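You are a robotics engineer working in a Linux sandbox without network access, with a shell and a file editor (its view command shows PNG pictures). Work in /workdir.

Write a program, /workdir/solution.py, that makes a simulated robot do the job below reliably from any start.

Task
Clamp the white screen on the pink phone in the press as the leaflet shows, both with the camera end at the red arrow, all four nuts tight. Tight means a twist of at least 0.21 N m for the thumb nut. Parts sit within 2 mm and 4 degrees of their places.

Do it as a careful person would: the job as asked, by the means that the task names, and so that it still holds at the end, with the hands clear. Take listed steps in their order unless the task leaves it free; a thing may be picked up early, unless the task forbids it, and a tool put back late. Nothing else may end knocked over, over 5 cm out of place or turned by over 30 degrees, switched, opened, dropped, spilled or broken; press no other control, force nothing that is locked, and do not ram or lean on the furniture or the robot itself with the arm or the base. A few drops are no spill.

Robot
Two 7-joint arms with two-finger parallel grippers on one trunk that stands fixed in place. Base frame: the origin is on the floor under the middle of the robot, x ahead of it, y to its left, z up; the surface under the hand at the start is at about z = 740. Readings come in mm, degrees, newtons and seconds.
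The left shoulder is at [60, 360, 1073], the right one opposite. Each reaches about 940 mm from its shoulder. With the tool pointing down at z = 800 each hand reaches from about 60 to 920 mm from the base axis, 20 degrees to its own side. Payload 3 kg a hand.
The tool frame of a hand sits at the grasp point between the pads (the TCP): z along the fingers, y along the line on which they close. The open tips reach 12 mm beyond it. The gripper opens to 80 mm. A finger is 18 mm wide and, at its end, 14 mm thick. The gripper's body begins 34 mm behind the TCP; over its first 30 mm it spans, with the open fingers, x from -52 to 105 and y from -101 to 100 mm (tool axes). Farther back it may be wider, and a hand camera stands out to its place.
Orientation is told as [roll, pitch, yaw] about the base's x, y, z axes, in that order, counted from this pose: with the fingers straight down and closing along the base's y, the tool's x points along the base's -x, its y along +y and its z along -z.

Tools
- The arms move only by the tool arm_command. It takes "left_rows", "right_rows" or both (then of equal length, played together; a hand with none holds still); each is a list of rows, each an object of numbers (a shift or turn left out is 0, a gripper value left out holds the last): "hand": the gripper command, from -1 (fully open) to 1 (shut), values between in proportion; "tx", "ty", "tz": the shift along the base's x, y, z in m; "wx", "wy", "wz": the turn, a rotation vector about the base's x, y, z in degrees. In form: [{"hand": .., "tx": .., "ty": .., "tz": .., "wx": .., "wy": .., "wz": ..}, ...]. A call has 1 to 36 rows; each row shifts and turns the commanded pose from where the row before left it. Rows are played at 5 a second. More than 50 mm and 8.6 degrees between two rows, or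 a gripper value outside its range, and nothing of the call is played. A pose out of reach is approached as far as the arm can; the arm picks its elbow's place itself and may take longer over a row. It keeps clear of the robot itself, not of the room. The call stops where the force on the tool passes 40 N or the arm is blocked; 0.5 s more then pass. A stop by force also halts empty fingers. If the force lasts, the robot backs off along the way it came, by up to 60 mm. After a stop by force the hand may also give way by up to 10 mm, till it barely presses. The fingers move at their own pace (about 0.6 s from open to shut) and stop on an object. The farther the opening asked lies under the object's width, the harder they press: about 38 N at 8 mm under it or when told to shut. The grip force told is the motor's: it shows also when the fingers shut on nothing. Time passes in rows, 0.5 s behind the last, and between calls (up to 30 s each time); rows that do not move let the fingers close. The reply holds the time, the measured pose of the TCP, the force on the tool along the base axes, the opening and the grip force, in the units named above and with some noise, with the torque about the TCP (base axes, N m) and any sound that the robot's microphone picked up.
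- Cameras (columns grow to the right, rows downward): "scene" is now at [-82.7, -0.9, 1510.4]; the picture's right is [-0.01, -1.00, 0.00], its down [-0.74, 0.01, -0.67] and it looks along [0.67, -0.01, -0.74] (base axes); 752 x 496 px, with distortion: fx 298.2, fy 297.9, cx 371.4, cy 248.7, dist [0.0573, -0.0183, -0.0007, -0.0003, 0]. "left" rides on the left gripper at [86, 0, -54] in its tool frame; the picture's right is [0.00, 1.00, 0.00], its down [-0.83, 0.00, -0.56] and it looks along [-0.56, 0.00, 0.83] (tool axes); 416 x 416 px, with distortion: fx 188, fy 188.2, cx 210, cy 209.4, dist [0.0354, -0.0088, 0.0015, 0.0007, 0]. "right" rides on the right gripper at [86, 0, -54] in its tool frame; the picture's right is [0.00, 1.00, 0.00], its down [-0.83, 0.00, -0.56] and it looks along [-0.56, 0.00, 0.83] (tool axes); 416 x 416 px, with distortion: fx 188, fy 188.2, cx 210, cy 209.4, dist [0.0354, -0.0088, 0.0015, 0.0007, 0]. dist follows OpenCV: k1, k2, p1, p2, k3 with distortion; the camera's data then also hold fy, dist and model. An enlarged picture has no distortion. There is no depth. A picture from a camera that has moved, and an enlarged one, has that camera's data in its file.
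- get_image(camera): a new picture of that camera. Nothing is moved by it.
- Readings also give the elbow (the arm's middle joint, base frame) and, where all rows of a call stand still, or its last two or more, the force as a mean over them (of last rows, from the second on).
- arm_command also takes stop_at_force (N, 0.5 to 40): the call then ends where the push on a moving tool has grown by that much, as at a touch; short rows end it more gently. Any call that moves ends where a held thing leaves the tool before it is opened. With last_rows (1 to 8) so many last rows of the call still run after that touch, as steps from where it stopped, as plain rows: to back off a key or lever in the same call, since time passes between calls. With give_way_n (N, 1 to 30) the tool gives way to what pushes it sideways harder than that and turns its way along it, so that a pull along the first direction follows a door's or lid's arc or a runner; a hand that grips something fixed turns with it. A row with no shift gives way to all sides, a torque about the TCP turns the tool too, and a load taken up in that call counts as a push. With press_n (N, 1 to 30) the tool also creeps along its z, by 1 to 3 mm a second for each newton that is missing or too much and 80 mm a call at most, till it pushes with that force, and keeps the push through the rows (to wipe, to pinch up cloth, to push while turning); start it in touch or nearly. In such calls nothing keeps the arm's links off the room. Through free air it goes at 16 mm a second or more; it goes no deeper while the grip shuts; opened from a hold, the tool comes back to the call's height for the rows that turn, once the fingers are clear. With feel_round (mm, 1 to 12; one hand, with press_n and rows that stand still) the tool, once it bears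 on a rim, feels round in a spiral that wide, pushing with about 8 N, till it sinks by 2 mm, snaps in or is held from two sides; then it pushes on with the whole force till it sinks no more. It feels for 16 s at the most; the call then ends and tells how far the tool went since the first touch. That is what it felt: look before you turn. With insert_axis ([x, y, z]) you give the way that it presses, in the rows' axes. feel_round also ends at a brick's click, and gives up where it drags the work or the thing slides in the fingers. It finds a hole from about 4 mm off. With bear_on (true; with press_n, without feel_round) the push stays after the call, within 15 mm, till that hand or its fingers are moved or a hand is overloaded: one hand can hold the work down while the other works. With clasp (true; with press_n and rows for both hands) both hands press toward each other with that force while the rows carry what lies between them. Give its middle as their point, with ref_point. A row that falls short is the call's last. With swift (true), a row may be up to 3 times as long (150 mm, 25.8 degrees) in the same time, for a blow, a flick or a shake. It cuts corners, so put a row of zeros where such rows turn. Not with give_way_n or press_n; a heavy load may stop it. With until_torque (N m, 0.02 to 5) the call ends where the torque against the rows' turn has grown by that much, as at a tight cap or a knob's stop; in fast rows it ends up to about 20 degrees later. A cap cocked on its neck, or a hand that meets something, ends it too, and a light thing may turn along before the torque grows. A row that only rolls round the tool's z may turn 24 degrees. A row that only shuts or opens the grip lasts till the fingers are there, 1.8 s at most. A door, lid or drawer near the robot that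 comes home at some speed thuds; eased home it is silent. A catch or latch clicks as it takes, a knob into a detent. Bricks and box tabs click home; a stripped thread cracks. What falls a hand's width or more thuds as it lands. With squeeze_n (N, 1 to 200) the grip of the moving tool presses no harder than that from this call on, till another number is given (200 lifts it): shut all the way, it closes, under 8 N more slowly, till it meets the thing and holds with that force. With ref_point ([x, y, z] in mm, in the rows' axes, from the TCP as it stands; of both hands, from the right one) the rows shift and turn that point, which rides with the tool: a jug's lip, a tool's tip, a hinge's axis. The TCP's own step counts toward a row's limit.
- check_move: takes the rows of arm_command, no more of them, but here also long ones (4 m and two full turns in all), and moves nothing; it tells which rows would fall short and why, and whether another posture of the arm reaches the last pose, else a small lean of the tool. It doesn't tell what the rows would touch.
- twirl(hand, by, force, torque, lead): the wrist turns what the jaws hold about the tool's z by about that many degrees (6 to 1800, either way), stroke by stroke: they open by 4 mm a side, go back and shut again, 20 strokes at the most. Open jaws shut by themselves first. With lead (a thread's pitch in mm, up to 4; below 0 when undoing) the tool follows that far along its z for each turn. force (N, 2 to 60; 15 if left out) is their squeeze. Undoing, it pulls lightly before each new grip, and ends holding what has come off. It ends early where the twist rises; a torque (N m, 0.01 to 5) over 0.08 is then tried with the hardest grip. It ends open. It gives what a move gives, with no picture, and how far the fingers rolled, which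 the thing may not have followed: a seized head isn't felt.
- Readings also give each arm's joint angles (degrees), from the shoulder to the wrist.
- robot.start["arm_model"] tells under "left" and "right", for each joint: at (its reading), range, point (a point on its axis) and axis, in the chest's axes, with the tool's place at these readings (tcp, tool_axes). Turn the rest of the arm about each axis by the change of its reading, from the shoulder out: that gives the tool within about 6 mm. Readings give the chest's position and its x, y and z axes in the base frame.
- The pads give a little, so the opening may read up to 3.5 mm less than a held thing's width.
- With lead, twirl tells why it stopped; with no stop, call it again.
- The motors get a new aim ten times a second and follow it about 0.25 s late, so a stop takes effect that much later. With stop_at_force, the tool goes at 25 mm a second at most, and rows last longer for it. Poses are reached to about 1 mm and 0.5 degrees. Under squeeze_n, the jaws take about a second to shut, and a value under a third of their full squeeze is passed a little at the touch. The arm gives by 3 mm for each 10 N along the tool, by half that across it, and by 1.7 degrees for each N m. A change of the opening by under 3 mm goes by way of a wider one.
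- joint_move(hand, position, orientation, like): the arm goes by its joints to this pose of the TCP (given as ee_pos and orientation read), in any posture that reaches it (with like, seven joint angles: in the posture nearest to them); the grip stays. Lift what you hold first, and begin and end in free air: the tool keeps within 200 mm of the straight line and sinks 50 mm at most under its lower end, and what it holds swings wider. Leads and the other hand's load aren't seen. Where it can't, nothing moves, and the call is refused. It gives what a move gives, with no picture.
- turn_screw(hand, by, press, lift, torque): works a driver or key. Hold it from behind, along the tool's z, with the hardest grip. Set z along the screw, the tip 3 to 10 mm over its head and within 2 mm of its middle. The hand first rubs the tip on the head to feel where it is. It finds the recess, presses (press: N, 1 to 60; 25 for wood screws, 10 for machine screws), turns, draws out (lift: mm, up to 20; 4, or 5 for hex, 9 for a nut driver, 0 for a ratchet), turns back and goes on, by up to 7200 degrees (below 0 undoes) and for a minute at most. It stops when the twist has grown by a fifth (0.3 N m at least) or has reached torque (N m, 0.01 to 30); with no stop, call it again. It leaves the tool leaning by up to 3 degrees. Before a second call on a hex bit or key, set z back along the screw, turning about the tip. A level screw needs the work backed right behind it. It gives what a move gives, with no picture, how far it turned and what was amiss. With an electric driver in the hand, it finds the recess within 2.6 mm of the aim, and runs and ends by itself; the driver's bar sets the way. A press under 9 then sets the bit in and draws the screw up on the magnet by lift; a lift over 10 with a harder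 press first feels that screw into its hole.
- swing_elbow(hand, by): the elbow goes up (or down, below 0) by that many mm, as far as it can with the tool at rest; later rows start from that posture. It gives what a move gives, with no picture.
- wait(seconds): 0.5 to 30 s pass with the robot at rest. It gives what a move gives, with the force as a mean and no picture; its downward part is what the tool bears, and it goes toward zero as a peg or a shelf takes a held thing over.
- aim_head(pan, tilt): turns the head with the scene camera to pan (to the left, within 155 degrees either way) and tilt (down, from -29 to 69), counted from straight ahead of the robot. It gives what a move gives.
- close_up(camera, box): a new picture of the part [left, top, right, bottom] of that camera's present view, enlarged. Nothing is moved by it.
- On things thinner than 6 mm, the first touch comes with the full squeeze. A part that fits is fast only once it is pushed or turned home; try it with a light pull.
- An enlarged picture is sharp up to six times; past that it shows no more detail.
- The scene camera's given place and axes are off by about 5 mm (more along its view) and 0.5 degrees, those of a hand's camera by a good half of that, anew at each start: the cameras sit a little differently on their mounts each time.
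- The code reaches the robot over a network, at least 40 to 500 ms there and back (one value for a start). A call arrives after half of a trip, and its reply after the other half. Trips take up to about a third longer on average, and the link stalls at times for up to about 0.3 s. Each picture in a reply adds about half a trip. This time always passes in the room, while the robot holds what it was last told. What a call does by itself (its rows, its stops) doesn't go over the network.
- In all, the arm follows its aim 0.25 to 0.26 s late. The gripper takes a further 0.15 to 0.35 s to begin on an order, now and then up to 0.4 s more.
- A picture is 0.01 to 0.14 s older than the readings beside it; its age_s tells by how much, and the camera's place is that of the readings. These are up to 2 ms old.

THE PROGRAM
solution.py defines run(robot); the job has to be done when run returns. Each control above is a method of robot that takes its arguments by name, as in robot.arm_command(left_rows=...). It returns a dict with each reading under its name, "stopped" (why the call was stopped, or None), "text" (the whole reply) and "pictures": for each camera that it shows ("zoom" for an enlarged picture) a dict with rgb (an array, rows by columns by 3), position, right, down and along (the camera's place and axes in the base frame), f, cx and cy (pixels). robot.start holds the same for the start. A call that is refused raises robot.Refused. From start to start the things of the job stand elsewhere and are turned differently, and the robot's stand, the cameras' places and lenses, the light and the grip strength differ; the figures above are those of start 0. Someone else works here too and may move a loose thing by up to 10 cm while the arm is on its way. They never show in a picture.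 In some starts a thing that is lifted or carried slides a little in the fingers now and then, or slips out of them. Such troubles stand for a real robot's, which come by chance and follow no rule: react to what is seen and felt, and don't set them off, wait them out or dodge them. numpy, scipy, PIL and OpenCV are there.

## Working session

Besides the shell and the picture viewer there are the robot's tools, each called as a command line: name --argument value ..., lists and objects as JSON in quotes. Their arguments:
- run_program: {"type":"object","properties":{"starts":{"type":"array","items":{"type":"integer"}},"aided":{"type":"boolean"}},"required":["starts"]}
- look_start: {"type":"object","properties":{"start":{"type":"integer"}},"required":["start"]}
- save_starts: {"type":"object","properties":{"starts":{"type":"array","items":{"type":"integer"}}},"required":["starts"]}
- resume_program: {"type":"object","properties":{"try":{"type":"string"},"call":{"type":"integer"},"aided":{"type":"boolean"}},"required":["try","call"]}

Start 0 reads:
t: 0.0
left_ee_pos: [581.6, 221.1, 997.5]
left_orientation: [0.0, 0.0, 0.0]
left_force: [0.8, 0.1, -0.2]
left_ft_torque: [-0.01, -0.01, 0.0]
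left_width: 80.0
left_grasp_force: 0.1
left_joint angles: [9.5, 3.6, 5.5, 125.6, -0.4, 50.8, 15.2]
left_elbow: [158.7, 337.1, 1384.5]
right_ee_pos: [579.9, -221.2, 1071.1]
right_orientation: [0.0, 0.0, 0.0]
right_force: [0.0, 0.4, -0.2]
right_ft_torque: [-0.05, -0.02, -0.02]
right_width: 80.2
right_grasp_force: 0.2
right_joint angles: [8.4, -1.6, 6.5, 120.4, 0.2, 61.2, 14.8]
right_elbow: [129.9, -338.1, 1391.0]
chest position: [-0.2, -0.1, 1073.1]
chest axes: [[1.0, -0.0002, 0.0], [0.0002, 1.0, 0.0], [0.0, 0.0, 1.0]]
head pan, tilt: [-0.6, 47.8]
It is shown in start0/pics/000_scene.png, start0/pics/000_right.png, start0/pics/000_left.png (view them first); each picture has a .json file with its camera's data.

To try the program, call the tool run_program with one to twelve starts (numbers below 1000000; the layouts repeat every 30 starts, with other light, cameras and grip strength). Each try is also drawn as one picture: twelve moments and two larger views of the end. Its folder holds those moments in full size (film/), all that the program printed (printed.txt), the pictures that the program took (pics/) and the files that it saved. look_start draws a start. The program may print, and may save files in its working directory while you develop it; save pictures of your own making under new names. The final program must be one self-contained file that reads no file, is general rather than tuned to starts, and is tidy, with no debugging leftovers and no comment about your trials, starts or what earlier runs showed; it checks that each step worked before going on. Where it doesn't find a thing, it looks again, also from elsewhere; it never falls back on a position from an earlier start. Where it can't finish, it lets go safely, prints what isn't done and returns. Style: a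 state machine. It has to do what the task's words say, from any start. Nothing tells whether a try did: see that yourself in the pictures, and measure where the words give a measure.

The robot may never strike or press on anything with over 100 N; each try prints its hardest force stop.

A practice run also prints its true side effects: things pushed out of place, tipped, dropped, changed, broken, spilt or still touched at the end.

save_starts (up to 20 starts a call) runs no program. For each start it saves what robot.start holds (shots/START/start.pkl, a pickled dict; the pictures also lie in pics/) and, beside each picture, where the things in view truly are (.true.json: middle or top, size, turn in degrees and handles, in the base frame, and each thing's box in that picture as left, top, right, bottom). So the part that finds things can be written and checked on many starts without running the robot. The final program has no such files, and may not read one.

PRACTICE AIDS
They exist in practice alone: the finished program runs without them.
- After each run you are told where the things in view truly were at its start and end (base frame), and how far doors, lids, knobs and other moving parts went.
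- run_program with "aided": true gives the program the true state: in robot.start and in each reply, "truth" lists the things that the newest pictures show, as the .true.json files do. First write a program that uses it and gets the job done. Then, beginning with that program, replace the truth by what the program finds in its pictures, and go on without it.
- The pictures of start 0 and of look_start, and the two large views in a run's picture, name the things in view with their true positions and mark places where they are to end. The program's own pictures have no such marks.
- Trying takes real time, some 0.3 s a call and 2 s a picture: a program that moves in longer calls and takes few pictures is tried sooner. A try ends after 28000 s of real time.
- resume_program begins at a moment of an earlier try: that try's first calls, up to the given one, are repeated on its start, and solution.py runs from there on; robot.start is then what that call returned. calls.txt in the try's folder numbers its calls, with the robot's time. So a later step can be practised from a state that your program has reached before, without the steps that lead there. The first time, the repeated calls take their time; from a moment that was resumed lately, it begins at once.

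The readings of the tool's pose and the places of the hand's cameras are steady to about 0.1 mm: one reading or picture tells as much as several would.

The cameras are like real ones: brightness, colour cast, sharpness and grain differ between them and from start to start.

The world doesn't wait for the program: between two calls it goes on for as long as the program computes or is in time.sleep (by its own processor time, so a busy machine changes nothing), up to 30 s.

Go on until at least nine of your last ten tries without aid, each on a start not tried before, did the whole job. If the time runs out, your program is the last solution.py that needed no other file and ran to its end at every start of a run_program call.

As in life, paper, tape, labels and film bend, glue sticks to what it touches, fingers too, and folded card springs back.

```bash
cd /workdir; ls -laR . | head -50; cat start0/pics/*.json; nproc; free -g; python3 -c "import numpy, scipy, cv2, PIL; print(numpy.__version__, scipy.__version__, cv2.__version__, PIL.__version__)"; python3 --version
```

```text
.:
total 16
drwxr-xr-x  4 agent agent 4096 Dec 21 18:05 .
drwxr-xr-x 22 root  root  4096 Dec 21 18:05 ..
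drwxr-xr-x  2 agent agent 4096 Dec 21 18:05 pics
drwxr-xr-x  3 agent agent 4096 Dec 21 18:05 start0

./pics:
total 8
drwxr-xr-x 2 agent agent 4096 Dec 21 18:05 .
drwxr-xr-x 4 agent agent 4096 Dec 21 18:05 ..

./start0:
total 12
drwxr-xr-x 3 agent agent 4096 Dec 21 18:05 .
drwxr-xr-x 4 agent agent 4096 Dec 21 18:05 ..
drwxr-xr-x 2 agent agent 4096 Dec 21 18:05 pics

./start0/pics:
total 924
drwxr-xr-x 2 agent agent   4096 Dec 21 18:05 .
drwxr-xr-x 3 agent agent   4096 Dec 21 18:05 ..
-rw-r--r-- 1 agent agent    271 Jan  1  1970 000_left.json
-rw-r--r-- 1 agent agent 217699 Jan  1  1970 000_left.png
-rw-r--r-- 1 agent agent    272 Jan  1  1970 000_right.json
-rw-r--r-- 1 agent agent 239208 Jan  1  1970 000_right.png
-rw-r--r-- 1 agent agent    276 Jan  1  1970 000_scene.json
-rw-r--r-- 1 agent agent 460867 Jan  1  1970 000_scene.png
{"position": [496.3, 221.1, 1051.2], "right": [-0.0007, 1.0, 0.0015], "down": [0.8269, -0.0003, 0.5623], "along": [0.5623, 0.0016, -0.8269], "f": 188.0, "cx": 210.0, "cy": 209.4, "fy": 188.2, "dist": [0.0354, -0.0088, 0.0015, 0.0007, 0], "model": "radial", "age_s": 0.03}{"position": [493.6, -222.3, 1124.8], "right": [-0.0011, 1.0, 0.0011], "down": [0.8267, 0.0004, 0.5626], "along": [0.5626, 0.0016, -0.8267], "f": 188.0, "cx": 210.0, "cy": 209.4, "fy": 188.2, "dist": [0.0354, -0.0088, 0.0015, 0.0007, 0], "model": "radial", "age_s": 0.043}{"position": [-82.7, -0.9, 1510.4], "right": [-0.0114, -0.9999, 0.0], "down": [-0.7413, 0.0084, -0.6711], "along": [0.6711, -0.0076, -0.7414], "f": 298.2, "cx": 371.4, "cy": 248.7, "fy": 297.9, "dist": [0.0573, -0.0183, -0.0007, -0.0003, 0], "model": "radial", "age_s": 0.048}2
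               total        used        free      shared  buff/cache   available
Mem:               3           0           3           0           0           3
Swap:              0           0           0
2.3.5 1.16.1 4.12.0 12.3.0
Python 3.13.15
```

View /workdir/start0/pics/000_scene.png

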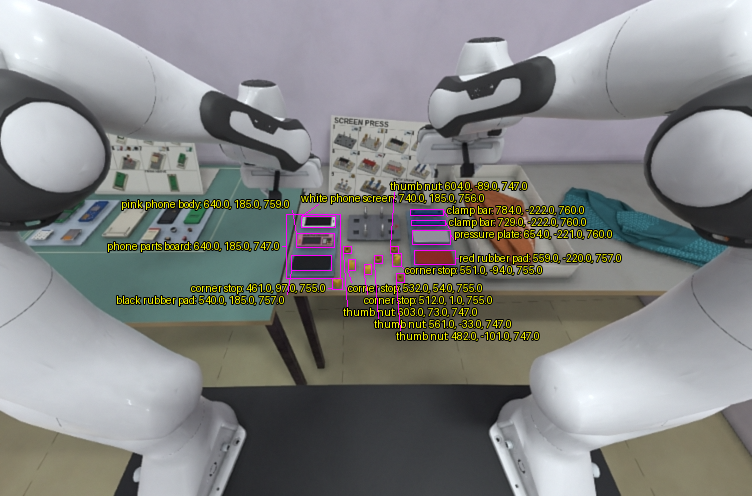

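View /workdir/start0/pics/000_right.png

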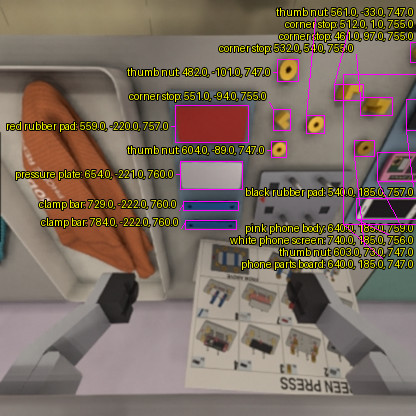

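View /workdir/start0/pics/000_left.png

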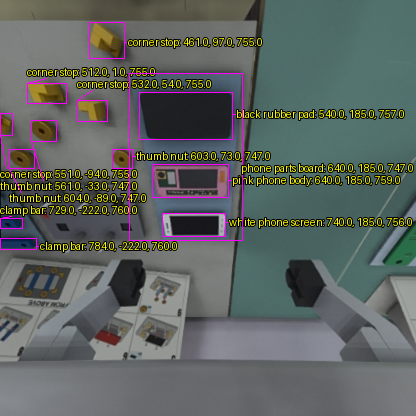

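save_starts --starts '[0,1,2,3,4,5,6,7,8,9]'

```text
shots/0: start.pkl, pics/000_scene.true.json, pics/000_right.true.json, pics/000_left.true.json
shots/1: start.pkl, pics/000_scene.true.json, pics/000_right.true.json, pics/000_left.true.json
shots/2: start.pkl, pics/000_scene.true.json, pics/000_right.true.json, pics/000_left.true.json
shots/3: start.pkl, pics/000_scene.true.json, pics/000_right.true.json, pics/000_left.true.json
shots/4: start.pkl, pics/000_scene.true.json, pics/000_right.true.json, pics/000_left.true.json
shots/5: start.pkl, pics/000_scene.true.json, pics/000_right.true.json, pics/000_left.true.json
shots/6: start.pkl, pics/000_scene.true.json, pics/000_right.true.json, pics/000_left.true.json
shots/7: start.pkl, pics/000_scene.true.json, pics/000_right.true.json, pics/000_left.true.json
shots/8: start.pkl, pics/000_scene.true.json, pics/000_right.true.json, pics/000_left.true.json
shots/9: start.pkl, pics/000_scene.true.json, pics/000_right.true.json, pics/000_left.true.json
```

```bash
cd /workdir; ls -R shots/0; cat shots/0/pics/000_scene.true.json; echo; python3 -c "
import pickle
d=pickle.load(open('shots/0/start.pkl','rb'))
for k,v in d.items():
    if k=='pictures':
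        for c,p in v.items():
            print(c,{a:(b.shape if a=='rgb' else b) for a,b in p.items()})
    else: print(k,repr(v))
"
```

```text
shots/0:
pics
start.pkl

shots/0/pics:
000_left.json
000_left.png
000_left.true.json
000_right.json
000_right.png
000_right.true.json
000_scene.json
000_scene.png
000_scene.true.json
{"time_s": 0.0, "things": [{"name": "corner stop", "centre": [532.0, 54.0, 755.0], "size": [20.0, 20.0, 31.0], "yaw": 84.0, "tilt": 0, "foot_top_z": [740.0, 771.0], "box": [348, 259, 355, 270]}, {"name": "corner stop", "centre": [551.0, -94.0, 755.0], "size": [20.0, 20.0, 31.0], "yaw": -130.0, "tilt": 0, "foot_top_z": [740.0, 771.0], "box": [392, 253, 401, 266]}, {"name": "corner stop", "centre": [461.0, 97.0, 755.0], "size": [20.0, 20.0, 31.0], "yaw": 145.0, "tilt": 0, "foot_top_z": [740.0, 771.0], "box": [332, 278, 342, 289]}, {"name": "corner stop", "centre": [512.0, 1.0, 755.0], "size": [20.0, 20.0, 31.0], "yaw": 175.0, "tilt": 0, "foot_top_z": [740.0, 771.0], "box": [364, 264, 371, 274]}, {"name": "black rubber pad", "centre": [540.0, 185.0, 757.0], "size": [124.0, 58.0, 5.0], "yaw": -90.0, "tilt": 0, "foot_top_z": [755.0, 760.0], "box": [291, 255, 331, 270]}, {"name": "pink phone body", "centre": [640.0, 185.0, 759.0], "size": [124.0, 58.0, 8.0], "yaw": -90.0, "tilt": 0, "foot_top_z": [755.0, 763.0], "box": [296, 233, 334, 247]}, {"name": "white phone screen", "centre": [740.0, 185.0, 756.0], "size": [124.0, 58.0, 3.0], "yaw": -90.0, "tilt": 0, "foot_top_z": [755.0, 758.0], "box": [301, 216, 335, 227]}, {"name": "red rubber pad", "centre": [559.0, -220.0, 757.0], "size": [124.0, 58.0, 5.0], "yaw": -91.0, "tilt": 0, "foot_top_z": [755.0, 760.0], "box": [414, 250, 455, 264]}, {"name": "pressure plate", "centre": [654.0, -221.0, 760.0], "size":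 [124.0, 58.0, 10.0], "yaw": -91.0, "tilt": 0, "foot_top_z": [755.0, 765.0], "box": [412, 230, 450, 244]}, {"name": "clamp bar", "centre": [729.0, -222.0, 760.0], "size": [124.0, 20.0, 10.0], "yaw": -91.0, "tilt": 0, "foot_top_z": [755.0, 765.0], "box": [411, 220, 445, 225]}, {"name": "clamp bar", "centre": [784.0, -222.0, 760.0], "size": [124.0, 20.0, 10.0], "yaw": -91.0, "tilt": 0, "foot_top_z": [755.0, 765.0], "box": [410, 209, 443, 215]}, {"name": "thumb nut", "centre": [603.0, 73.0, 747.0], "size": [28.0, 28.0, 14.0], "yaw": 0.0, "tilt": 0, "foot_top_z": [740.0, 754.0], "box": [343, 246, 351, 253]}, {"name": "thumb nut", "centre": [561.0, -33.0, 747.0], "size": [28.0, 28.0, 14.0], "yaw": 164.0, "tilt": 0, "foot_top_z": [740.0, 754.0], "box": [374, 255, 382, 263]}, {"name": "thumb nut", "centre": [482.0, -101.0, 747.0], "size": [28.0, 28.0, 14.0], "yaw": 77.0, "tilt": 0, "foot_top_z": [740.0, 754.0], "box": [396, 273, 404, 282]}, {"name": "thumb nut", "centre": [604.0, -89.0, 747.0], "size": [28.0, 28.0, 14.0], "yaw": -59.0, "tilt": 0, "foot_top_z": [740.0, 754.0], "box": [390, 246, 398, 253]}, {"name": "phone parts board", "centre": [640.0, 185.0, 747.0], "size": [150.0, 300.0, 15.0], "yaw": -90.0, "tilt": 0, "foot_top_z": [740.0, 755.0], "box": [286, 214, 340, 278]}]}
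stopped None
text 't: 0.0\nleft_ee_pos: [581.6, 221.1, 997.5]\nleft_orientation: [0.0, 0.0, 0.0]\nleft_force: [0.8, 0.1, -0.2]\nleft_ft_torque: [-0.01, -0.01, 0.0]\nleft_width: 80.0\nleft_grasp_force: 0.1\nleft_joint angles: [9.5, 3.6, 5.5, 125.6, -0.4, 50.8, 15.2]\nleft_elbow: [158.7, 337.1, 1384.5]\nright_ee_pos: [579.9, -221.2, 1071.1]\nright_orientation: [0.0, 0.0, 0.0]\nright_force: [0.0, 0.4, -0.2]\nright_ft_torque: [-0.05, -0.02, -0.02]\nright_width: 80.2\nright_grasp_force: 0.2\nright_joint angles: [8.4, -1.6, 6.5, 120.4, 0.2, 61.2, 14.8]\nright_elbow: [129.9, -338.1, 1391.0]\nchest position: [-0.2, -0.1, 1073.1]\nchest axes: [[1.0, -0.0002, 0.0], [0.0002, 1.0, 0.0], [0.0, 0.0, 1.0]]\nhead pan, tilt: [-0.6, 47.8]'
t 0.0
left_ee_pos [581.6, 221.1, 997.5]
left_orientation [0.0, 0.0, 0.0]
left_force [0.8, 0.1, -0.2]
left_ft_torque [-0.01, -0.01, 0.0]
left_width 80.0
left_grasp_force 0.1
left_joint angles [9.5, 3.6, 5.5, 125.6, -0.4, 50.8, 15.2]
left_elbow [158.7, 337.1, 1384.5]
right_ee_pos [579.9, -221.2, 1071.1]
right_orientation [0.0, 0.0, 0.0]
right_force [0.0, 0.4, -0.2]
right_ft_torque [-0.05, -0.02, -0.02]
right_width 80.2
right_grasp_force 0.2
right_joint angles [8.4, -1.6, 6.5, 120.4, 0.2, 61.2, 14.8]
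right_elbow [129.9, -338.1, 1391.0]
chest position [-0.2, -0.1, 1073.1]
chest axes [[1.0, -0.0002, 0.0], [0.0002, 1.0, 0.0], [0.0, 0.0, 1.0]]
head pan, tilt [-0.6, 47.8]
scene {'position': array([-8.2700e+01, -9.0000e-01,  1.5104e+03]), 'right': array([-0.0114, -0.9999,  0.    ]), 'down': array([-0.7413,  0.0084, -0.6711]), 'along': array([ 0.6711, -0.0076, -0.7414]), 'f': 298.2, 'cx': 371.4, 'cy': 248.7, 'fy': 297.9, 'dist': array([ 0.0573, -0.0183, -0.0007, -0.0003,  0.    ]), 'model': 'radial', 'age_s': 0.048, 'rgb': (496, 752, 3)}
right {'position': array([ 493.6, -222.3, 1124.8]), 'right': array([-0.0011,  1.    ,  0.0011]), 'down': array([8.267e-01, 4.000e-04, 5.626e-01]), 'along': array([ 0.5626,  0.0016, -0.8267]), 'f': 188.0, 'cx': 210.0, 'cy': 209.4, 'fy': 188.2, 'dist': array([ 0.0354, -0.0088,  0.0015,  0.0007,  0.    ]), 'model': 'radial', 'age_s': 0.043, 'rgb': (416, 416, 3)}
left {'position': array([ 496.3,  221.1, 1051.2]), 'right': array([-7.0e-04,  1.0e+00,  1.5e-03]), 'down': array([ 8.269e-01, -3.000e-04,  5.623e-01]), 'along': array([ 0.5623,  0.0016, -0.8269]), 'f': 188.0, 'cx': 210.0, 'cy': 209.4, 'fy': 188.2, 'dist': array([ 0.0354, -0.0088,  0.0015,  0.0007,  0.    ]), 'model': 'radial', 'age_s': 0.03, 'rgb': (416, 416, 3)}
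arm_model {'left': {'at': [9.49, 3.6, 5.47, 125.6, -0.44, 50.82, 15.22], 'range': [[-164.0, 164.0], [-99.0, 99.0], [-164.0, 164.0], [6.0, 174.0], [-164.0, 164.0], [-33.0, 179.0], [-209.0, 119.0]], 'point': [[60.0, 360.0, 0.0], [60.0, 360.0, 0.0], [79.6, 356.7, 315.4], [159.1, 335.5, 310.2], [496.8, 244.2, 131.5], [496.8, 244.2, 131.5], [581.7, 221.1, 24.5]], 'axis': [[0.0, 0.0, -1.0], [0.1649, 0.9863, 0.0], [-0.062, 0.0104, -0.998], [0.258, 0.9661, -0.006], [-0.7479, 0.2036, 0.6318], [0.2627, 0.9649, 0.0], [0.0001, 0.0, 1.0]], 'slides': [False, False, False, False, False, False, False], 'tcp': [581.7, 221.1, -75.5], 'tool_axes': [[-1.0, 0.0002, 0.0001], [0.0002, 1.0, 0.0], [-0.0001, 0.0, -1.0]]}, 'right': {'at': [8.42, -1.57, 6.49, 120.4, 0.2, 61.16, 14.82], 'range': [[-164.0, 164.0], [-99.0, 99.0], [-164.0, 164.0], [6.0, 174.0], [-164.0, 164.0], [-33.0, 179.0], [-209.0, 119.0]], 'point': [[60.0, -360.0, 0.0], [60.0, -360.0, 0.0], [51.4, -361.3, 315.9], [131.1, -340.1, 318.1], [494.7, -243.7, 205.2], [494.7, -243.7, 205.2], [579.8, -221.2, 98.2]], 'axis': [[0.0, 0.0, 1.0], [-0.1464, 0.9892, 0.0], [-0.0271, -0.004, 0.9996], [-0.2571, 0.9664, -0.0031], [0.8469, 0.2238, -0.4824], [-0.2555, 0.9668, -0.0001], [0.0, -0.0001, -1.0]], 'slides': [False, False, False, False, False, False, False], 'tcp': [579.8, -221.2, -1.8], 'tool_axes': [[-1.0, 0.0003, 0.0], [0.0003, 1.0, -0.0001], [0.0, -0.0001, -1.0]]}}
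```

```bash
cd /workdir; python3 -c "
import cv2, numpy as np
ims=[]
for s in range(10):
    im=cv2.imread(f'shots/{s}/pics/000_scene.png')[80:330,190:560]
    im=cv2.resize(im,None,fx=1.5,fy=1.5,interpolation=cv2.INTER_CUBIC)
    cv2.putText(im,str(s),(5,20),0,0.7,(0,255,255),2)
    ims.append(im)
ims+= [ims[0]*0]*2
cv2.imwrite('pics/m.png',np.vstack([np.hstack(ims[i:i+3]) for i in range(0,12,3)]))
"
cat > solution.py <<'E'
def run(robot):
    r=robot.close_up(camera="scene",box=[320,105,440,200])
    print(r['text'])
    r=robot.close_up(camera="scene",box=[330,190,430,260])
    r=robot.close_up(camera="right",box=[180,230,380,400])
    r=robot.close_up(camera="right",box=[240,150,360,250])
    r=robot.close_up(camera="left",box=[130,140,260,260])
    print({k:v for k,v in r.items() if k!='pictures'})
    print({k:v for k,v in r['pictures']['zoom'].items() if k!='rgb'}, r['pictures']['zoom']['rgb'].shape)
E
```

```text
(no output)
```

View /workdir/pics/m.png

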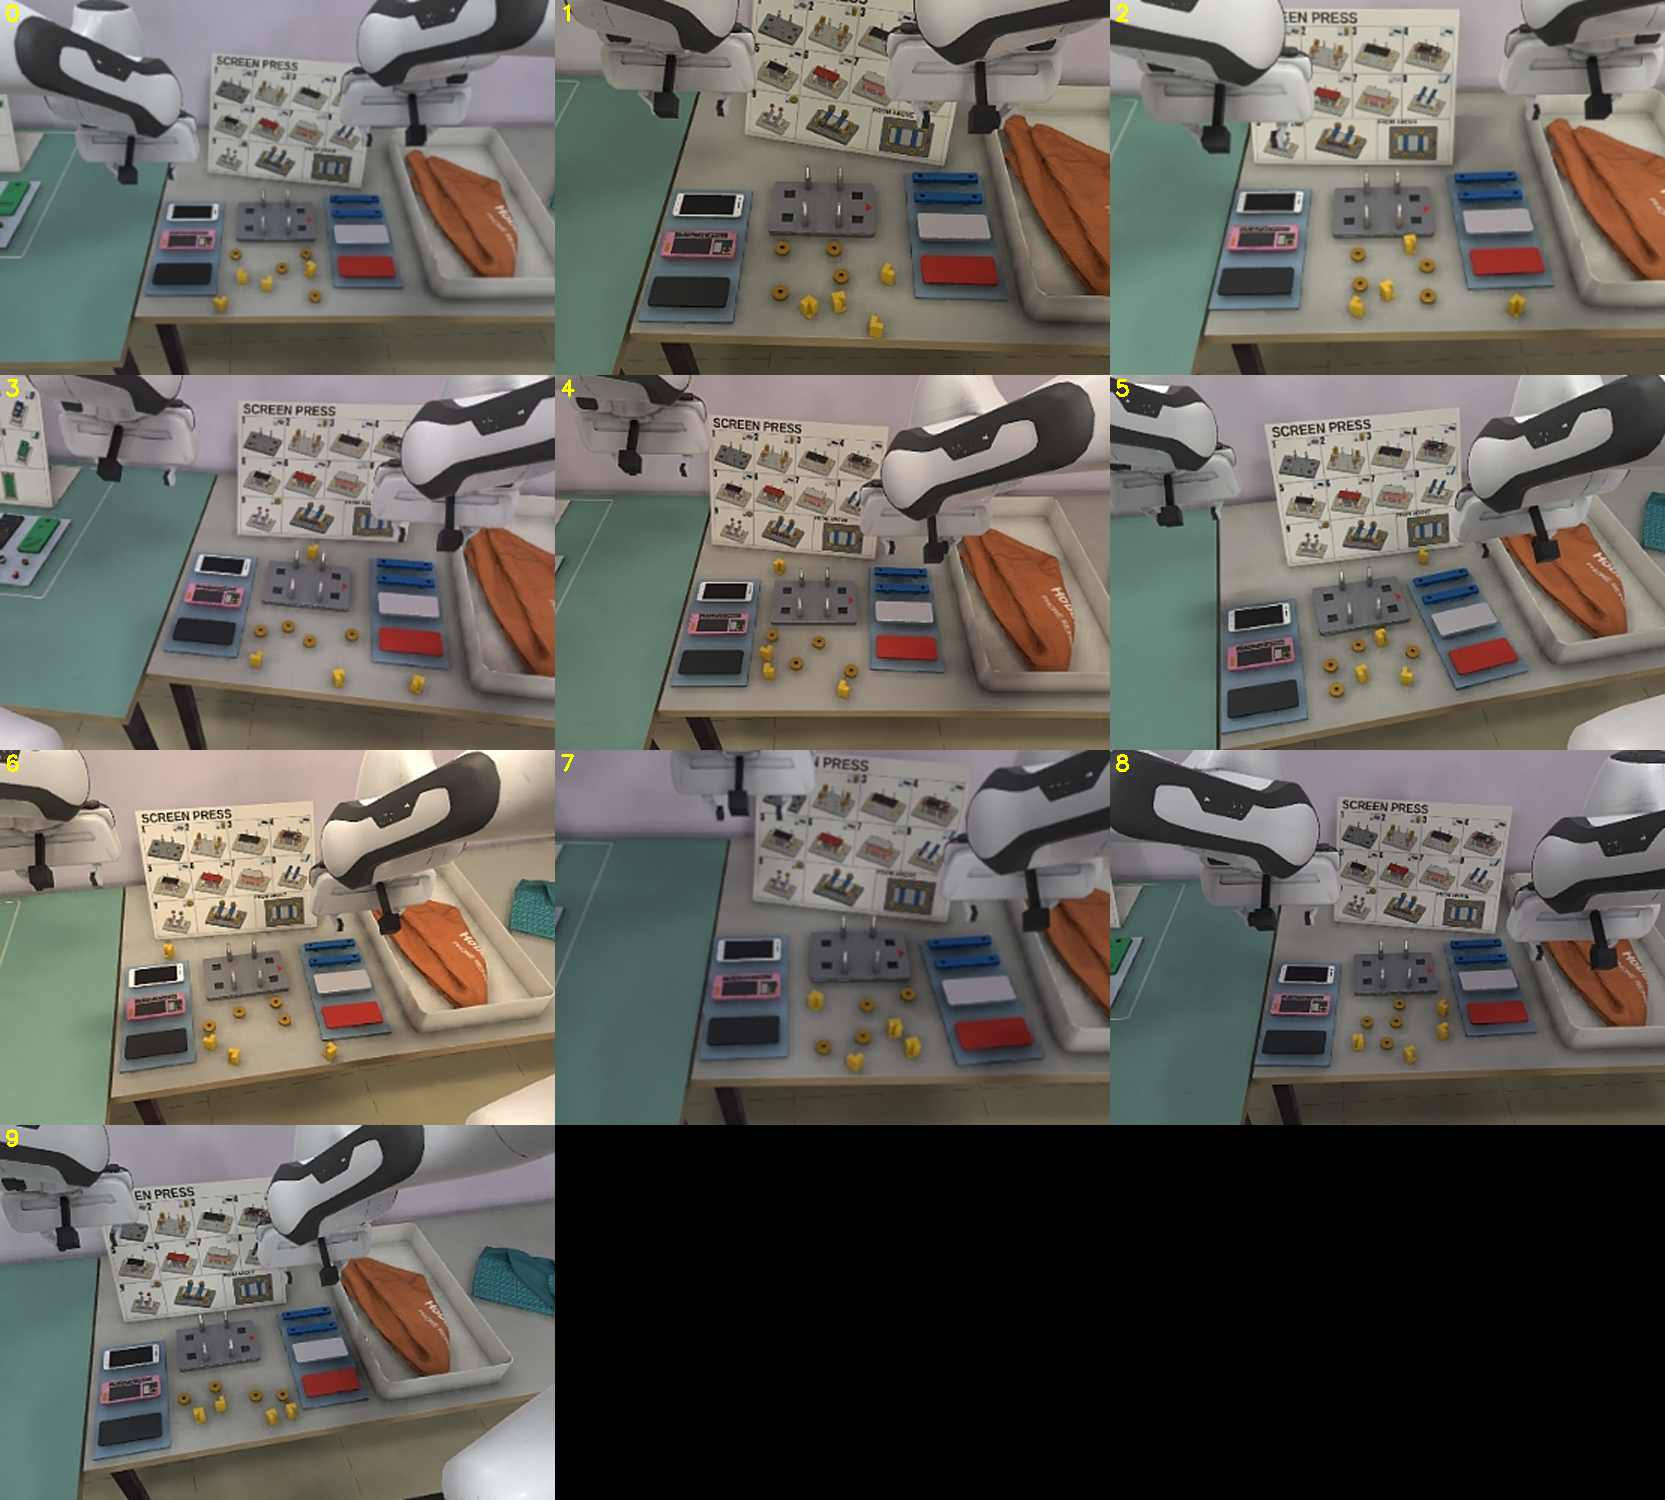

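run_program --starts '[0]' --aided true

```text
start 0: the program ran to its end; ended at 1 s after 5 calls; force stops 0; side effects: none; picture: runs/002_start0/film.png
truly, at the start (base frame, mm): corner stop middle [532.0, 54.0, 755.0], turned 84.0 degrees; corner stop middle [551.0, -94.0, 755.0], turned -130.0 degrees; corner stop middle [461.0, 97.0, 755.0], turned 145.0 degrees; corner stop middle [512.0, 1.0, 755.0], turned 175.0 degrees; black rubber pad middle [540.0, 185.0, 757.0], turned -90.0 degrees; pink phone body middle [640.0, 185.0, 759.0], turned -90.0 degrees; white phone screen middle [740.0, 185.0, 756.0], turned -90.0 degrees; red rubber pad middle [559.0, -220.0, 757.0], turned -91.0 degrees; pressure plate middle [654.0, -221.0, 760.0], turned -91.0 degrees; clamp bar middle [729.0, -222.0, 760.0], turned -91.0 degrees; clamp bar middle [784.0, -222.0, 760.0], turned -91.0 degrees; thumb nut middle [603.0, 73.0, 747.0], turned 0.0 degrees; thumb nut middle [561.0, -33.0, 747.0], turned 164.0 degrees; thumb nut middle [482.0, -101.0, 747.0], turned 77.0 degrees; thumb nut middle [604.0, -89.0, 747.0], turned -59.0 degrees; phone parts board middle [640.0, 185.0, 747.0], turned -90.0 degrees
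truly, at the end (base frame, mm): corner stop middle [532.0, 54.0, 755.0], turned 84.0 degrees; corner stop middle [551.0, -94.0, 755.0], turned -130.0 degrees; corner stop middle [461.0, 97.0, 755.0], turned 145.0 degrees; corner stop middle [512.0, 1.0, 755.0], turned 175.0 degrees; black rubber pad middle [540.0, 185.0, 757.0], turned -90.0 degrees; pink phone body middle [640.0, 185.0, 759.0], turned -90.0 degrees; white phone screen middle [740.0, 185.0, 756.0], turned -90.0 degrees; red rubber pad middle [559.0, -220.0, 757.0], turned -91.0 degrees; pressure plate middle [654.0, -221.0, 760.0], turned -91.0 degrees; clamp bar middle [729.0, -222.0, 760.0], turned -91.0 degrees; clamp bar middle [784.0, -222.0, 760.0], turned -91.0 degrees; thumb nut middle [603.0, 73.0, 747.0], turned 0.0 degrees; thumb nut middle [561.0, -33.0, 747.0], turned 164.0 degrees; thumb nut middle [482.0, -101.0, 747.0], turned 77.0 degrees; thumb nut middle [604.0, -89.0, 747.0], turned -59.0 degrees; phone parts board middle [640.0, 185.0, 747.0], turned -90.0 degrees
532.0, 54.0, 755.0], 'size': [20.0, 20.0, 31.0], 'yaw': 84.0, 'tilt': 0, 'foot_top_z': [740.0, 771.0]}, {'name': 'corner stop', 'centre': [551.0, -94.0, 755.0], 'size': [20.0, 20.0, 31.0], 'yaw': -130.0, 'tilt': 0, 'foot_top_z': [740.0, 771.0]}, {'name': 'corner stop', 'centre': [461.0, 97.0, 755.0], 'size': [20.0, 20.0, 31.0], 'yaw': 145.0, 'tilt': 0, 'foot_top_z': [740.0, 771.0]}, {'name': 'corner stop', 'centre': [512.0, 1.0, 755.0], 'size': [20.0, 20.0, 31.0], 'yaw': 175.0, 'tilt': 0, 'foot_top_z': [740.0, 771.0]}, {'name': 'black rubber pad', 'centre': [540.0, 185.0, 757.0], 'size': [124.0, 58.0, 5.0], 'yaw': -90.0, 'tilt': 0, 'foot_top_z': [755.0, 760.0]}, {'name': 'pink phone body', 'centre': [640.0, 185.0, 759.0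], 'size': [124.0, 58.0, 8.0], 'yaw': -90.0, 'tilt': 0, 'foot_top_z': [755.0, 763.0]}, {'name': 'white phone screen', 'centre': [740.0, 185.0, 756.0], 'size': [124.0, 58.0, 3.0], 'yaw': -90.0, 'tilt': 0, 'foot_top_z': [755.0, 758.0]}, {'name': 'red rubber pad', 'centre': [559.0, -220.0, 757.0], 'size': [124.0, 58.0, 5.0], 'yaw': -91.0, 'tilt': 0, 'foot_top_z': [755.0, 760.0]}, {'name': 'pressure plate', 'centre': [654.0, -221.0, 760.0], 'size': [124.0, 58.0, 10.0], 'yaw': -91.0, 'tilt': 0, 'foot_top_z': [755.0, 765.0]}, {'name': 'clamp bar', 'centre': [729.0, -222.0, 760.0], 'size': [124.0, 20.0, 10.0], 'yaw': -91.0, 'tilt': 0, 'foot_top_z': [755.0, 765.0]}, {'name': 'clamp bar', 'centre': [784.0, -222.0, 760.0], 'size': [124.0, 20.0, 10.0], 'yaw': -91.0, 'tilt': 0, 'foot_top_z': [755.0, 765.0]}, {'name': 'thumb nut', 'centre': [603.0, 73.0, 747.0], 'size': [28.0, 28.0, 14.0], 'yaw': 0.0, 'tilt': 0, 'foot_top_z': [740.0, 754.0]}, {'name': 'thumb nut', 'centre': [561.0, -33.0, 747.0], 'size': [28.0, 28.0, 14.0], 'yaw': 164.0, 'tilt': 0, 'foot_top_z': [740.0, 754.0]}, {'name': 'thumb nut', 'centre': [482.0, -101.0, 747.0], 'size': [28.0, 28.0, 14.0], 'yaw': 77.0, 'tilt': 0, 'foot_top_z': [740.0, 754.0]}, {'name': 'thumb nut', 'centre': [604.0, -89.0, 747.0], 'size': [28.0, 28.0, 14.0], 'yaw': -59.0, 'tilt': 0, 'foot_top_z': [740.0, 754.0]}, {'name': 'phone parts board', 'centre': [640.0, 185.0, 747.0], 'size': [150.0, 300.0, 15.0], 'yaw': -90.0, 'tilt': 0, 'foot_top_z': [740.0, 755.0]}]}
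{'position': array([ 496.2,  221.1, 1051.1]), 'right': array([-9.0e-04,  1.0e+00,  1.5e-03]), 'down': array([ 8.270e-01, -2.000e-04,  5.621e-01]), 'along': array([ 0.5621,  0.0017, -0.827 ]), 'f': 604.0, 'cx': 255.6, 'cy': 238.1, 'age_s': 0.027} (416, 416, 3)
```

```bash
cd /workdir; ls -R runs/002_start0; cat runs/002_start0/calls.txt; python3 -c "
import cv2, glob, numpy as np
for f in sorted(glob.glob('runs/002_start0/pics/*.png')):
    print(f, cv2.imread(f).shape)
"
```

```text
runs/002_start0:
calls.txt
film
film.png
pics
printed.txt
solution.py

runs/002_start0/film:
00_0s.png
01_0s.png
02_0s.png
03_0s.png
04_0s.png
05_0s.png
06_1s.png
07_1s.png
08_1s.png
09_1s.png
10_1s.png
11_1s.png

runs/002_start0/pics:
000_left.json
000_left.png
000_right.json
000_right.png
000_scene.json
000_scene.png
001_zoom.json
001_zoom.png
002_zoom.json
002_zoom.png
003_zoom.json
003_zoom.png
004_zoom.json
004_zoom.png
005_zoom.json
005_zoom.png
1 0.1 s close_up
2 0.2 s close_up
3 0.4 s close_up
4 0.5 s close_up
5 0.6 s close_up
runs/002_start0/pics/000_left.png (416, 416, 3)
runs/002_start0/pics/000_right.png (416, 416, 3)
runs/002_start0/pics/000_scene.png (496, 752, 3)
runs/002_start0/pics/001_zoom.png (497, 752, 3)
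runs/002_start0/pics/002_zoom.png (497, 752, 3)
runs/002_start0/pics/003_zoom.png (416, 416, 3)
runs/002_start0/pics/004_zoom.png (416, 416, 3)
runs/002_start0/pics/005_zoom.png (416, 416, 3)
```

View /workdir/runs/002_start0/pics/001_zoom.png

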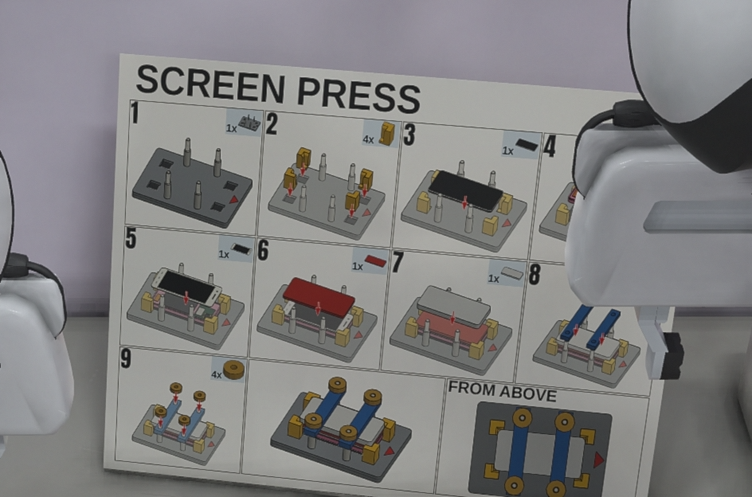

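View /workdir/runs/002_start0/pics/002_zoom.png

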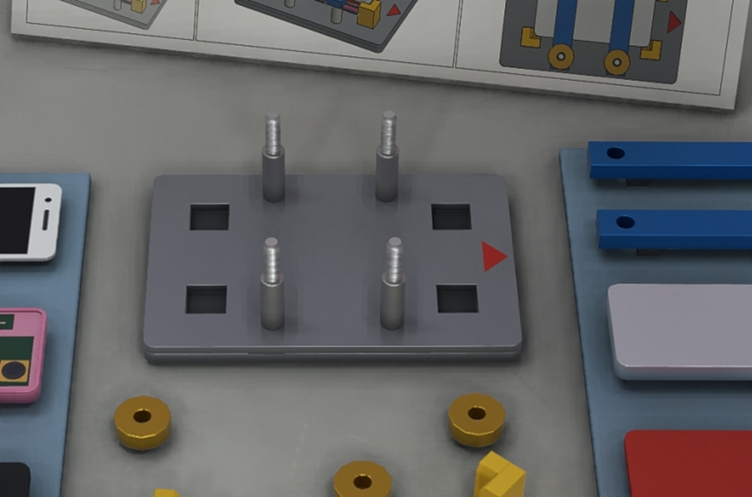

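View /workdir/runs/002_start0/film.png

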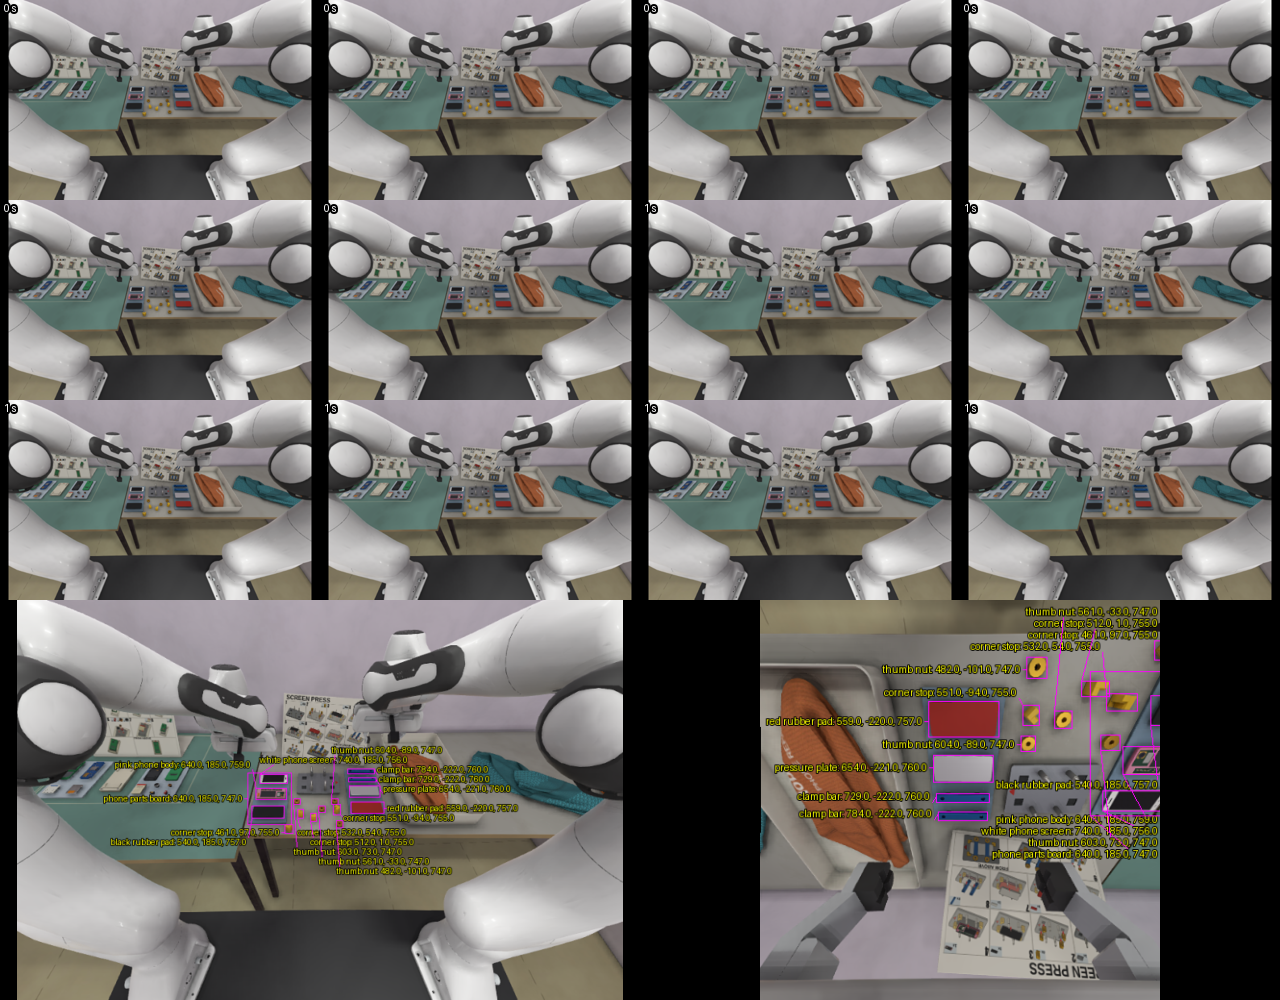

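```bash
cd /workdir; mkdir -p dev; cat > dev/lib0.py <<'E'
import numpy as np, cv2, math
from scipy.spatial.transform import Rotation as Rot
R0=np.diag([-1.,1.,-1.])
class Bot:
    def __init__(s,robot):
        s.robot=robot; s.r=robot.start
    def pos(s,h): return np.array(s.r[h+'_ee_pos'],float)
    def rot(s,h): return Rot.from_euler('xyz',s.r[h+'_orientation'],degrees=True)
    def rows(s,h,p=None,o=None,hand=None,step=45.,ang=8.):
        p=s.pos(h) if p is None else np.array(p,float)
        q=s.rot(h) if o is None else Rot.from_euler('xyz',o,degrees=True)
        d=p-s.pos(h); w=(q*s.rot(h).inv()).as_rotvec(degrees=True)
        n=max(1,math.ceil(np.linalg.norm(d)/step),math.ceil(np.linalg.norm(w)/ang))
        row=dict(tx=d[0]/n/1000,ty=d[1]/n/1000,tz=d[2]/n/1000,wx=w[0]/n,wy=w[1]/n,wz=w[2]/n)
        if hand is not None: row['hand']=hand
        return [dict(row) for _ in range(n)]
    def go(s,h,p=None,o=None,hand=None,step=45.,ang=8.,**kw):
        rows=s.rows(h,p,o,hand,step,ang)
        s.r=s.robot.arm_command(**{h+'_rows':rows},**kw)
        s.show(h,f'go {p} {o}')
        return s.r
    def show(s,h,tag=''):
        r=s.r
        print(tag,'->','t',r['t'],r[h+'_ee_pos'],r[h+'_orientation'],'F',r[h+'_force'],'T',r[h+'_ft_torque'],'w',r[h+'_width'],r[h+'_grasp_force'],'J',r[h+'_joint angles'],'stop',r['stopped'],list(r.get('pictures',{})))
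    def zoom(s,cam,pt,half):
        r=s.robot.get_image(camera=cam); c=r['pictures'][cam]
        d=np.array(pt)-c['position']; z=d@c['along']
        u=c['cx']+c['f']*(d@c['right'])/z; v=c['cy']+c['f']*(d@c['down'])/z
        hp=half*c['f']/z
        return s.robot.close_up(camera=cam,box=[int(u-hp),int(v-hp),int(u+hp),int(v+hp)])
E
cat dev/lib0.py > solution.py; cat >> solution.py <<'E'
def run(robot):
    b=Bot(robot)
    b.go('right',[580,-400,1071])
    print(b.r['text'])
    b.go('left',[580,400,1000])
    robot.close_up(camera="scene",box=[320,105,440,200])
    b.go('left',[700,20,1000],[0,-25,0])
    robot.get_image(camera='left')
    robot.close_up(camera="left",box=[100,100,320,320])
    b.go('left',[700,0,900],[0,34,0])
    robot.get_image(camera='left')
    b.go('left',[700,0,860],[0,0,0])
    robot.get_image(camera='left')
    b.go('left',[540,30,820],[0,0,0])
    robot.get_image(camera='left')
    b.zoom('left',[532,54,755],30)
    b.zoom('left',[512,1,755],30)
    b.zoom('left',[561,-33,755],30)
    b.go('left',[680,185,840],[0,0,0])
    b.zoom('left',[640,185,755],80)
    b.zoom('left',[740,185,755],80)
    b.go('right',[740,-220,840],[0,0,0])
    b.zoom('right',[750,-220,755],80)
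    b.zoom('right',[654,-220,755],80)
E
```

```text
(no output)
```

run_program --starts '[0]'

```text
start 0: the program crashed; ended at 16 s after 28 calls; force stops 0; side effects: none; picture: runs/003_start0/film.png
truly, at the start (base frame, mm): corner stop middle [532.0, 54.0, 755.0], turned 84.0 degrees; corner stop middle [551.0, -94.0, 755.0], turned -130.0 degrees; corner stop middle [461.0, 97.0, 755.0], turned 145.0 degrees; corner stop middle [512.0, 1.0, 755.0], turned 175.0 degrees; black rubber pad middle [540.0, 185.0, 757.0], turned -90.0 degrees; pink phone body middle [640.0, 185.0, 759.0], turned -90.0 degrees; white phone screen middle [740.0, 185.0, 756.0], turned -90.0 degrees; red rubber pad middle [559.0, -220.0, 757.0], turned -91.0 degrees; pressure plate middle [654.0, -221.0, 760.0], turned -91.0 degrees; clamp bar middle [729.0, -222.0, 760.0], turned -91.0 degrees; clamp bar middle [784.0, -222.0, 760.0], turned -91.0 degrees; thumb nut middle [603.0, 73.0, 747.0], turned 0.0 degrees; thumb nut middle [561.0, -33.0, 747.0], turned 164.0 degrees; thumb nut middle [482.0, -101.0, 747.0], turned 77.0 degrees; thumb nut middle [604.0, -89.0, 747.0], turned -59.0 degrees; phone parts board middle [640.0, 185.0, 747.0], turned -90.0 degrees
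truly, at the end (base frame, mm): corner stop middle [532.0, 54.0, 755.0], turned 84.0 degrees; corner stop middle [551.0, -94.0, 755.0], turned -130.0 degrees; corner stop middle [461.0, 97.0, 755.0], turned 145.0 degrees; corner stop middle [512.0, 1.0, 755.0], turned 175.0 degrees; black rubber pad middle [540.0, 185.0, 757.0], turned -90.0 degrees; pink phone body middle [640.0, 185.0, 759.0], turned -90.0 degrees; white phone screen middle [740.0, 185.0, 756.0], turned -90.0 degrees; red rubber pad middle [559.0, -220.0, 757.0], turned -91.0 degrees; pressure plate middle [654.0, -221.0, 760.0], turned -91.0 degrees; clamp bar middle [729.0, -222.0, 760.0], turned -91.0 degrees; clamp bar middle [784.0, -222.0, 760.0], turned -91.0 degrees; thumb nut middle [603.0, 73.0, 747.0], turned 0.0 degrees; thumb nut middle [561.0, -33.0, 747.0], turned 164.0 degrees; thumb nut middle [482.0, -101.0, 747.0], turned 77.0 degrees; thumb nut middle [604.0, -89.0, 747.0], turned -59.0 degrees; phone parts board middle [640.0, 185.0, 747.0], turned -90.0 degrees
ight_ft_torque: [-0.06, -0.01, -0.01]
right_width: 80.2
right_grasp_force: 0.1
right_joint angles: [-0.7, -4.2, -3.6, 123.4, -0.1, 60.8, -4.3]
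right_elbow: [118.7, -366.4, 1396.5]
right joints allow a turn about the tool's z of: [120.0, -200.0]
chest position: [-0.2, 0.1, 1073.1]
chest axes: [[1.0, 0.0, 0.0], [0.0, 1.0, -0.0002], [0.0, 0.0002, 1.0]]
head pan, tilt: [-0.6, 47.8]
go [580, 400, 1000] None -> t 2.8 [577.8, 399.5, 1000.2] [-0.2, 0.0, -0.1] F [0.2, -0.6, -0.6] T [0.04, -0.04, 0.01] w 80.0 0.1 J [-0.5, 0.1, -3.9, 129.5, 0.3, 50.4, -4.7] stop None []
go [700, 20, 1000] [0, -25, 0] -> t 5.3 [703.8, 20.6, 1002.4] [0.1, -24.9, 0.5] F [0.1, 0.0, 0.0] T [-0.05, 0.01, -0.03] w 80.0 0.0 J [26.1, 26.0, 3.4, 99.6, -24.2, 34.8, 47.0] stop None []
go [700, 0, 900] [0, 34, 0] -> t 7.6 [698.7, 4.6, 918.0] [-0.1, 21.9, -0.2] F [-0.2, 0.1, -0.1] T [-0.01, 0.02, 0.03] w 80.0 0.0 J [22.4, 69.9, 13.1, 27.9, -1.9, 102.1, 28.9] stop None []
go [700, 0, 860] [0, 0, 0] -> t 9.1 [700.0, -0.8, 860.5] [-0.2, 0.1, -0.2] F [0.3, -0.6, 0.2] T [-0.01, -0.05, 0.04] w 80.0 0.0 J [22.4, 47.6, 9.4, 78.9, -8.2, 54.1, 33.4] stop None []
go [540, 30, 820] [0, 0, 0] -> t 10.6 [538.8, 33.3, 821.4] [0.1, -0.5, 0.3] F [0.8, -0.9, 0.9] T [0.0, 0.05, -0.02] w 80.0 0.1 J [24.4, 28.3, 9.5, 120.8, -9.4, 31.2, 41.3] stop None []
go [680, 185, 840] [0, 0, 0] -> t 13.1 [681.0, 181.6, 839.8] [0.1, 0.3, 0.0] F [-0.6, 0.6, 0.1] T [-0.02, 0.0, 0.0] w 80.0 0.1 J [9.2, 34.9, 7.3, 104.9, -6.4, 41.0, 20.1] stop None []
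go [740, -220, 840] [0, 0, 0] -> t 15.8 [740.1, -221.1, 840.5] [-0.1, 0.1, -0.1] F [-0.7, 0.0, 0.6] T [0.05, 0.02, 0.02] w 80.2 0.0 J [10.1, 41.9, 1.8, 91.9, -1.7, 46.4, 12.6] stop None []
Traceback (most recent call last):
  File "solution.py", line 54, in run
    b.zoom('right',[654,-220,755],80)
    ~~~~~~^^^^^^^^^^^^^^^^^^^^^^^^^^^
  File "solution.py", line 30, in zoom
    return s.robot.close_up(camera=cam,box=[int(u-hp),int(v-hp),int(u+hp),int(v+hp)])
           ~~~~~~~~~~~~~~~~^^^^^^^^^^^^^^^^^^^^^^^^^^^^^^^^^^^^^^^^^^^^^^^^^^^^^^^^^^
Refused: -48 is not a number from 0 to 416
```

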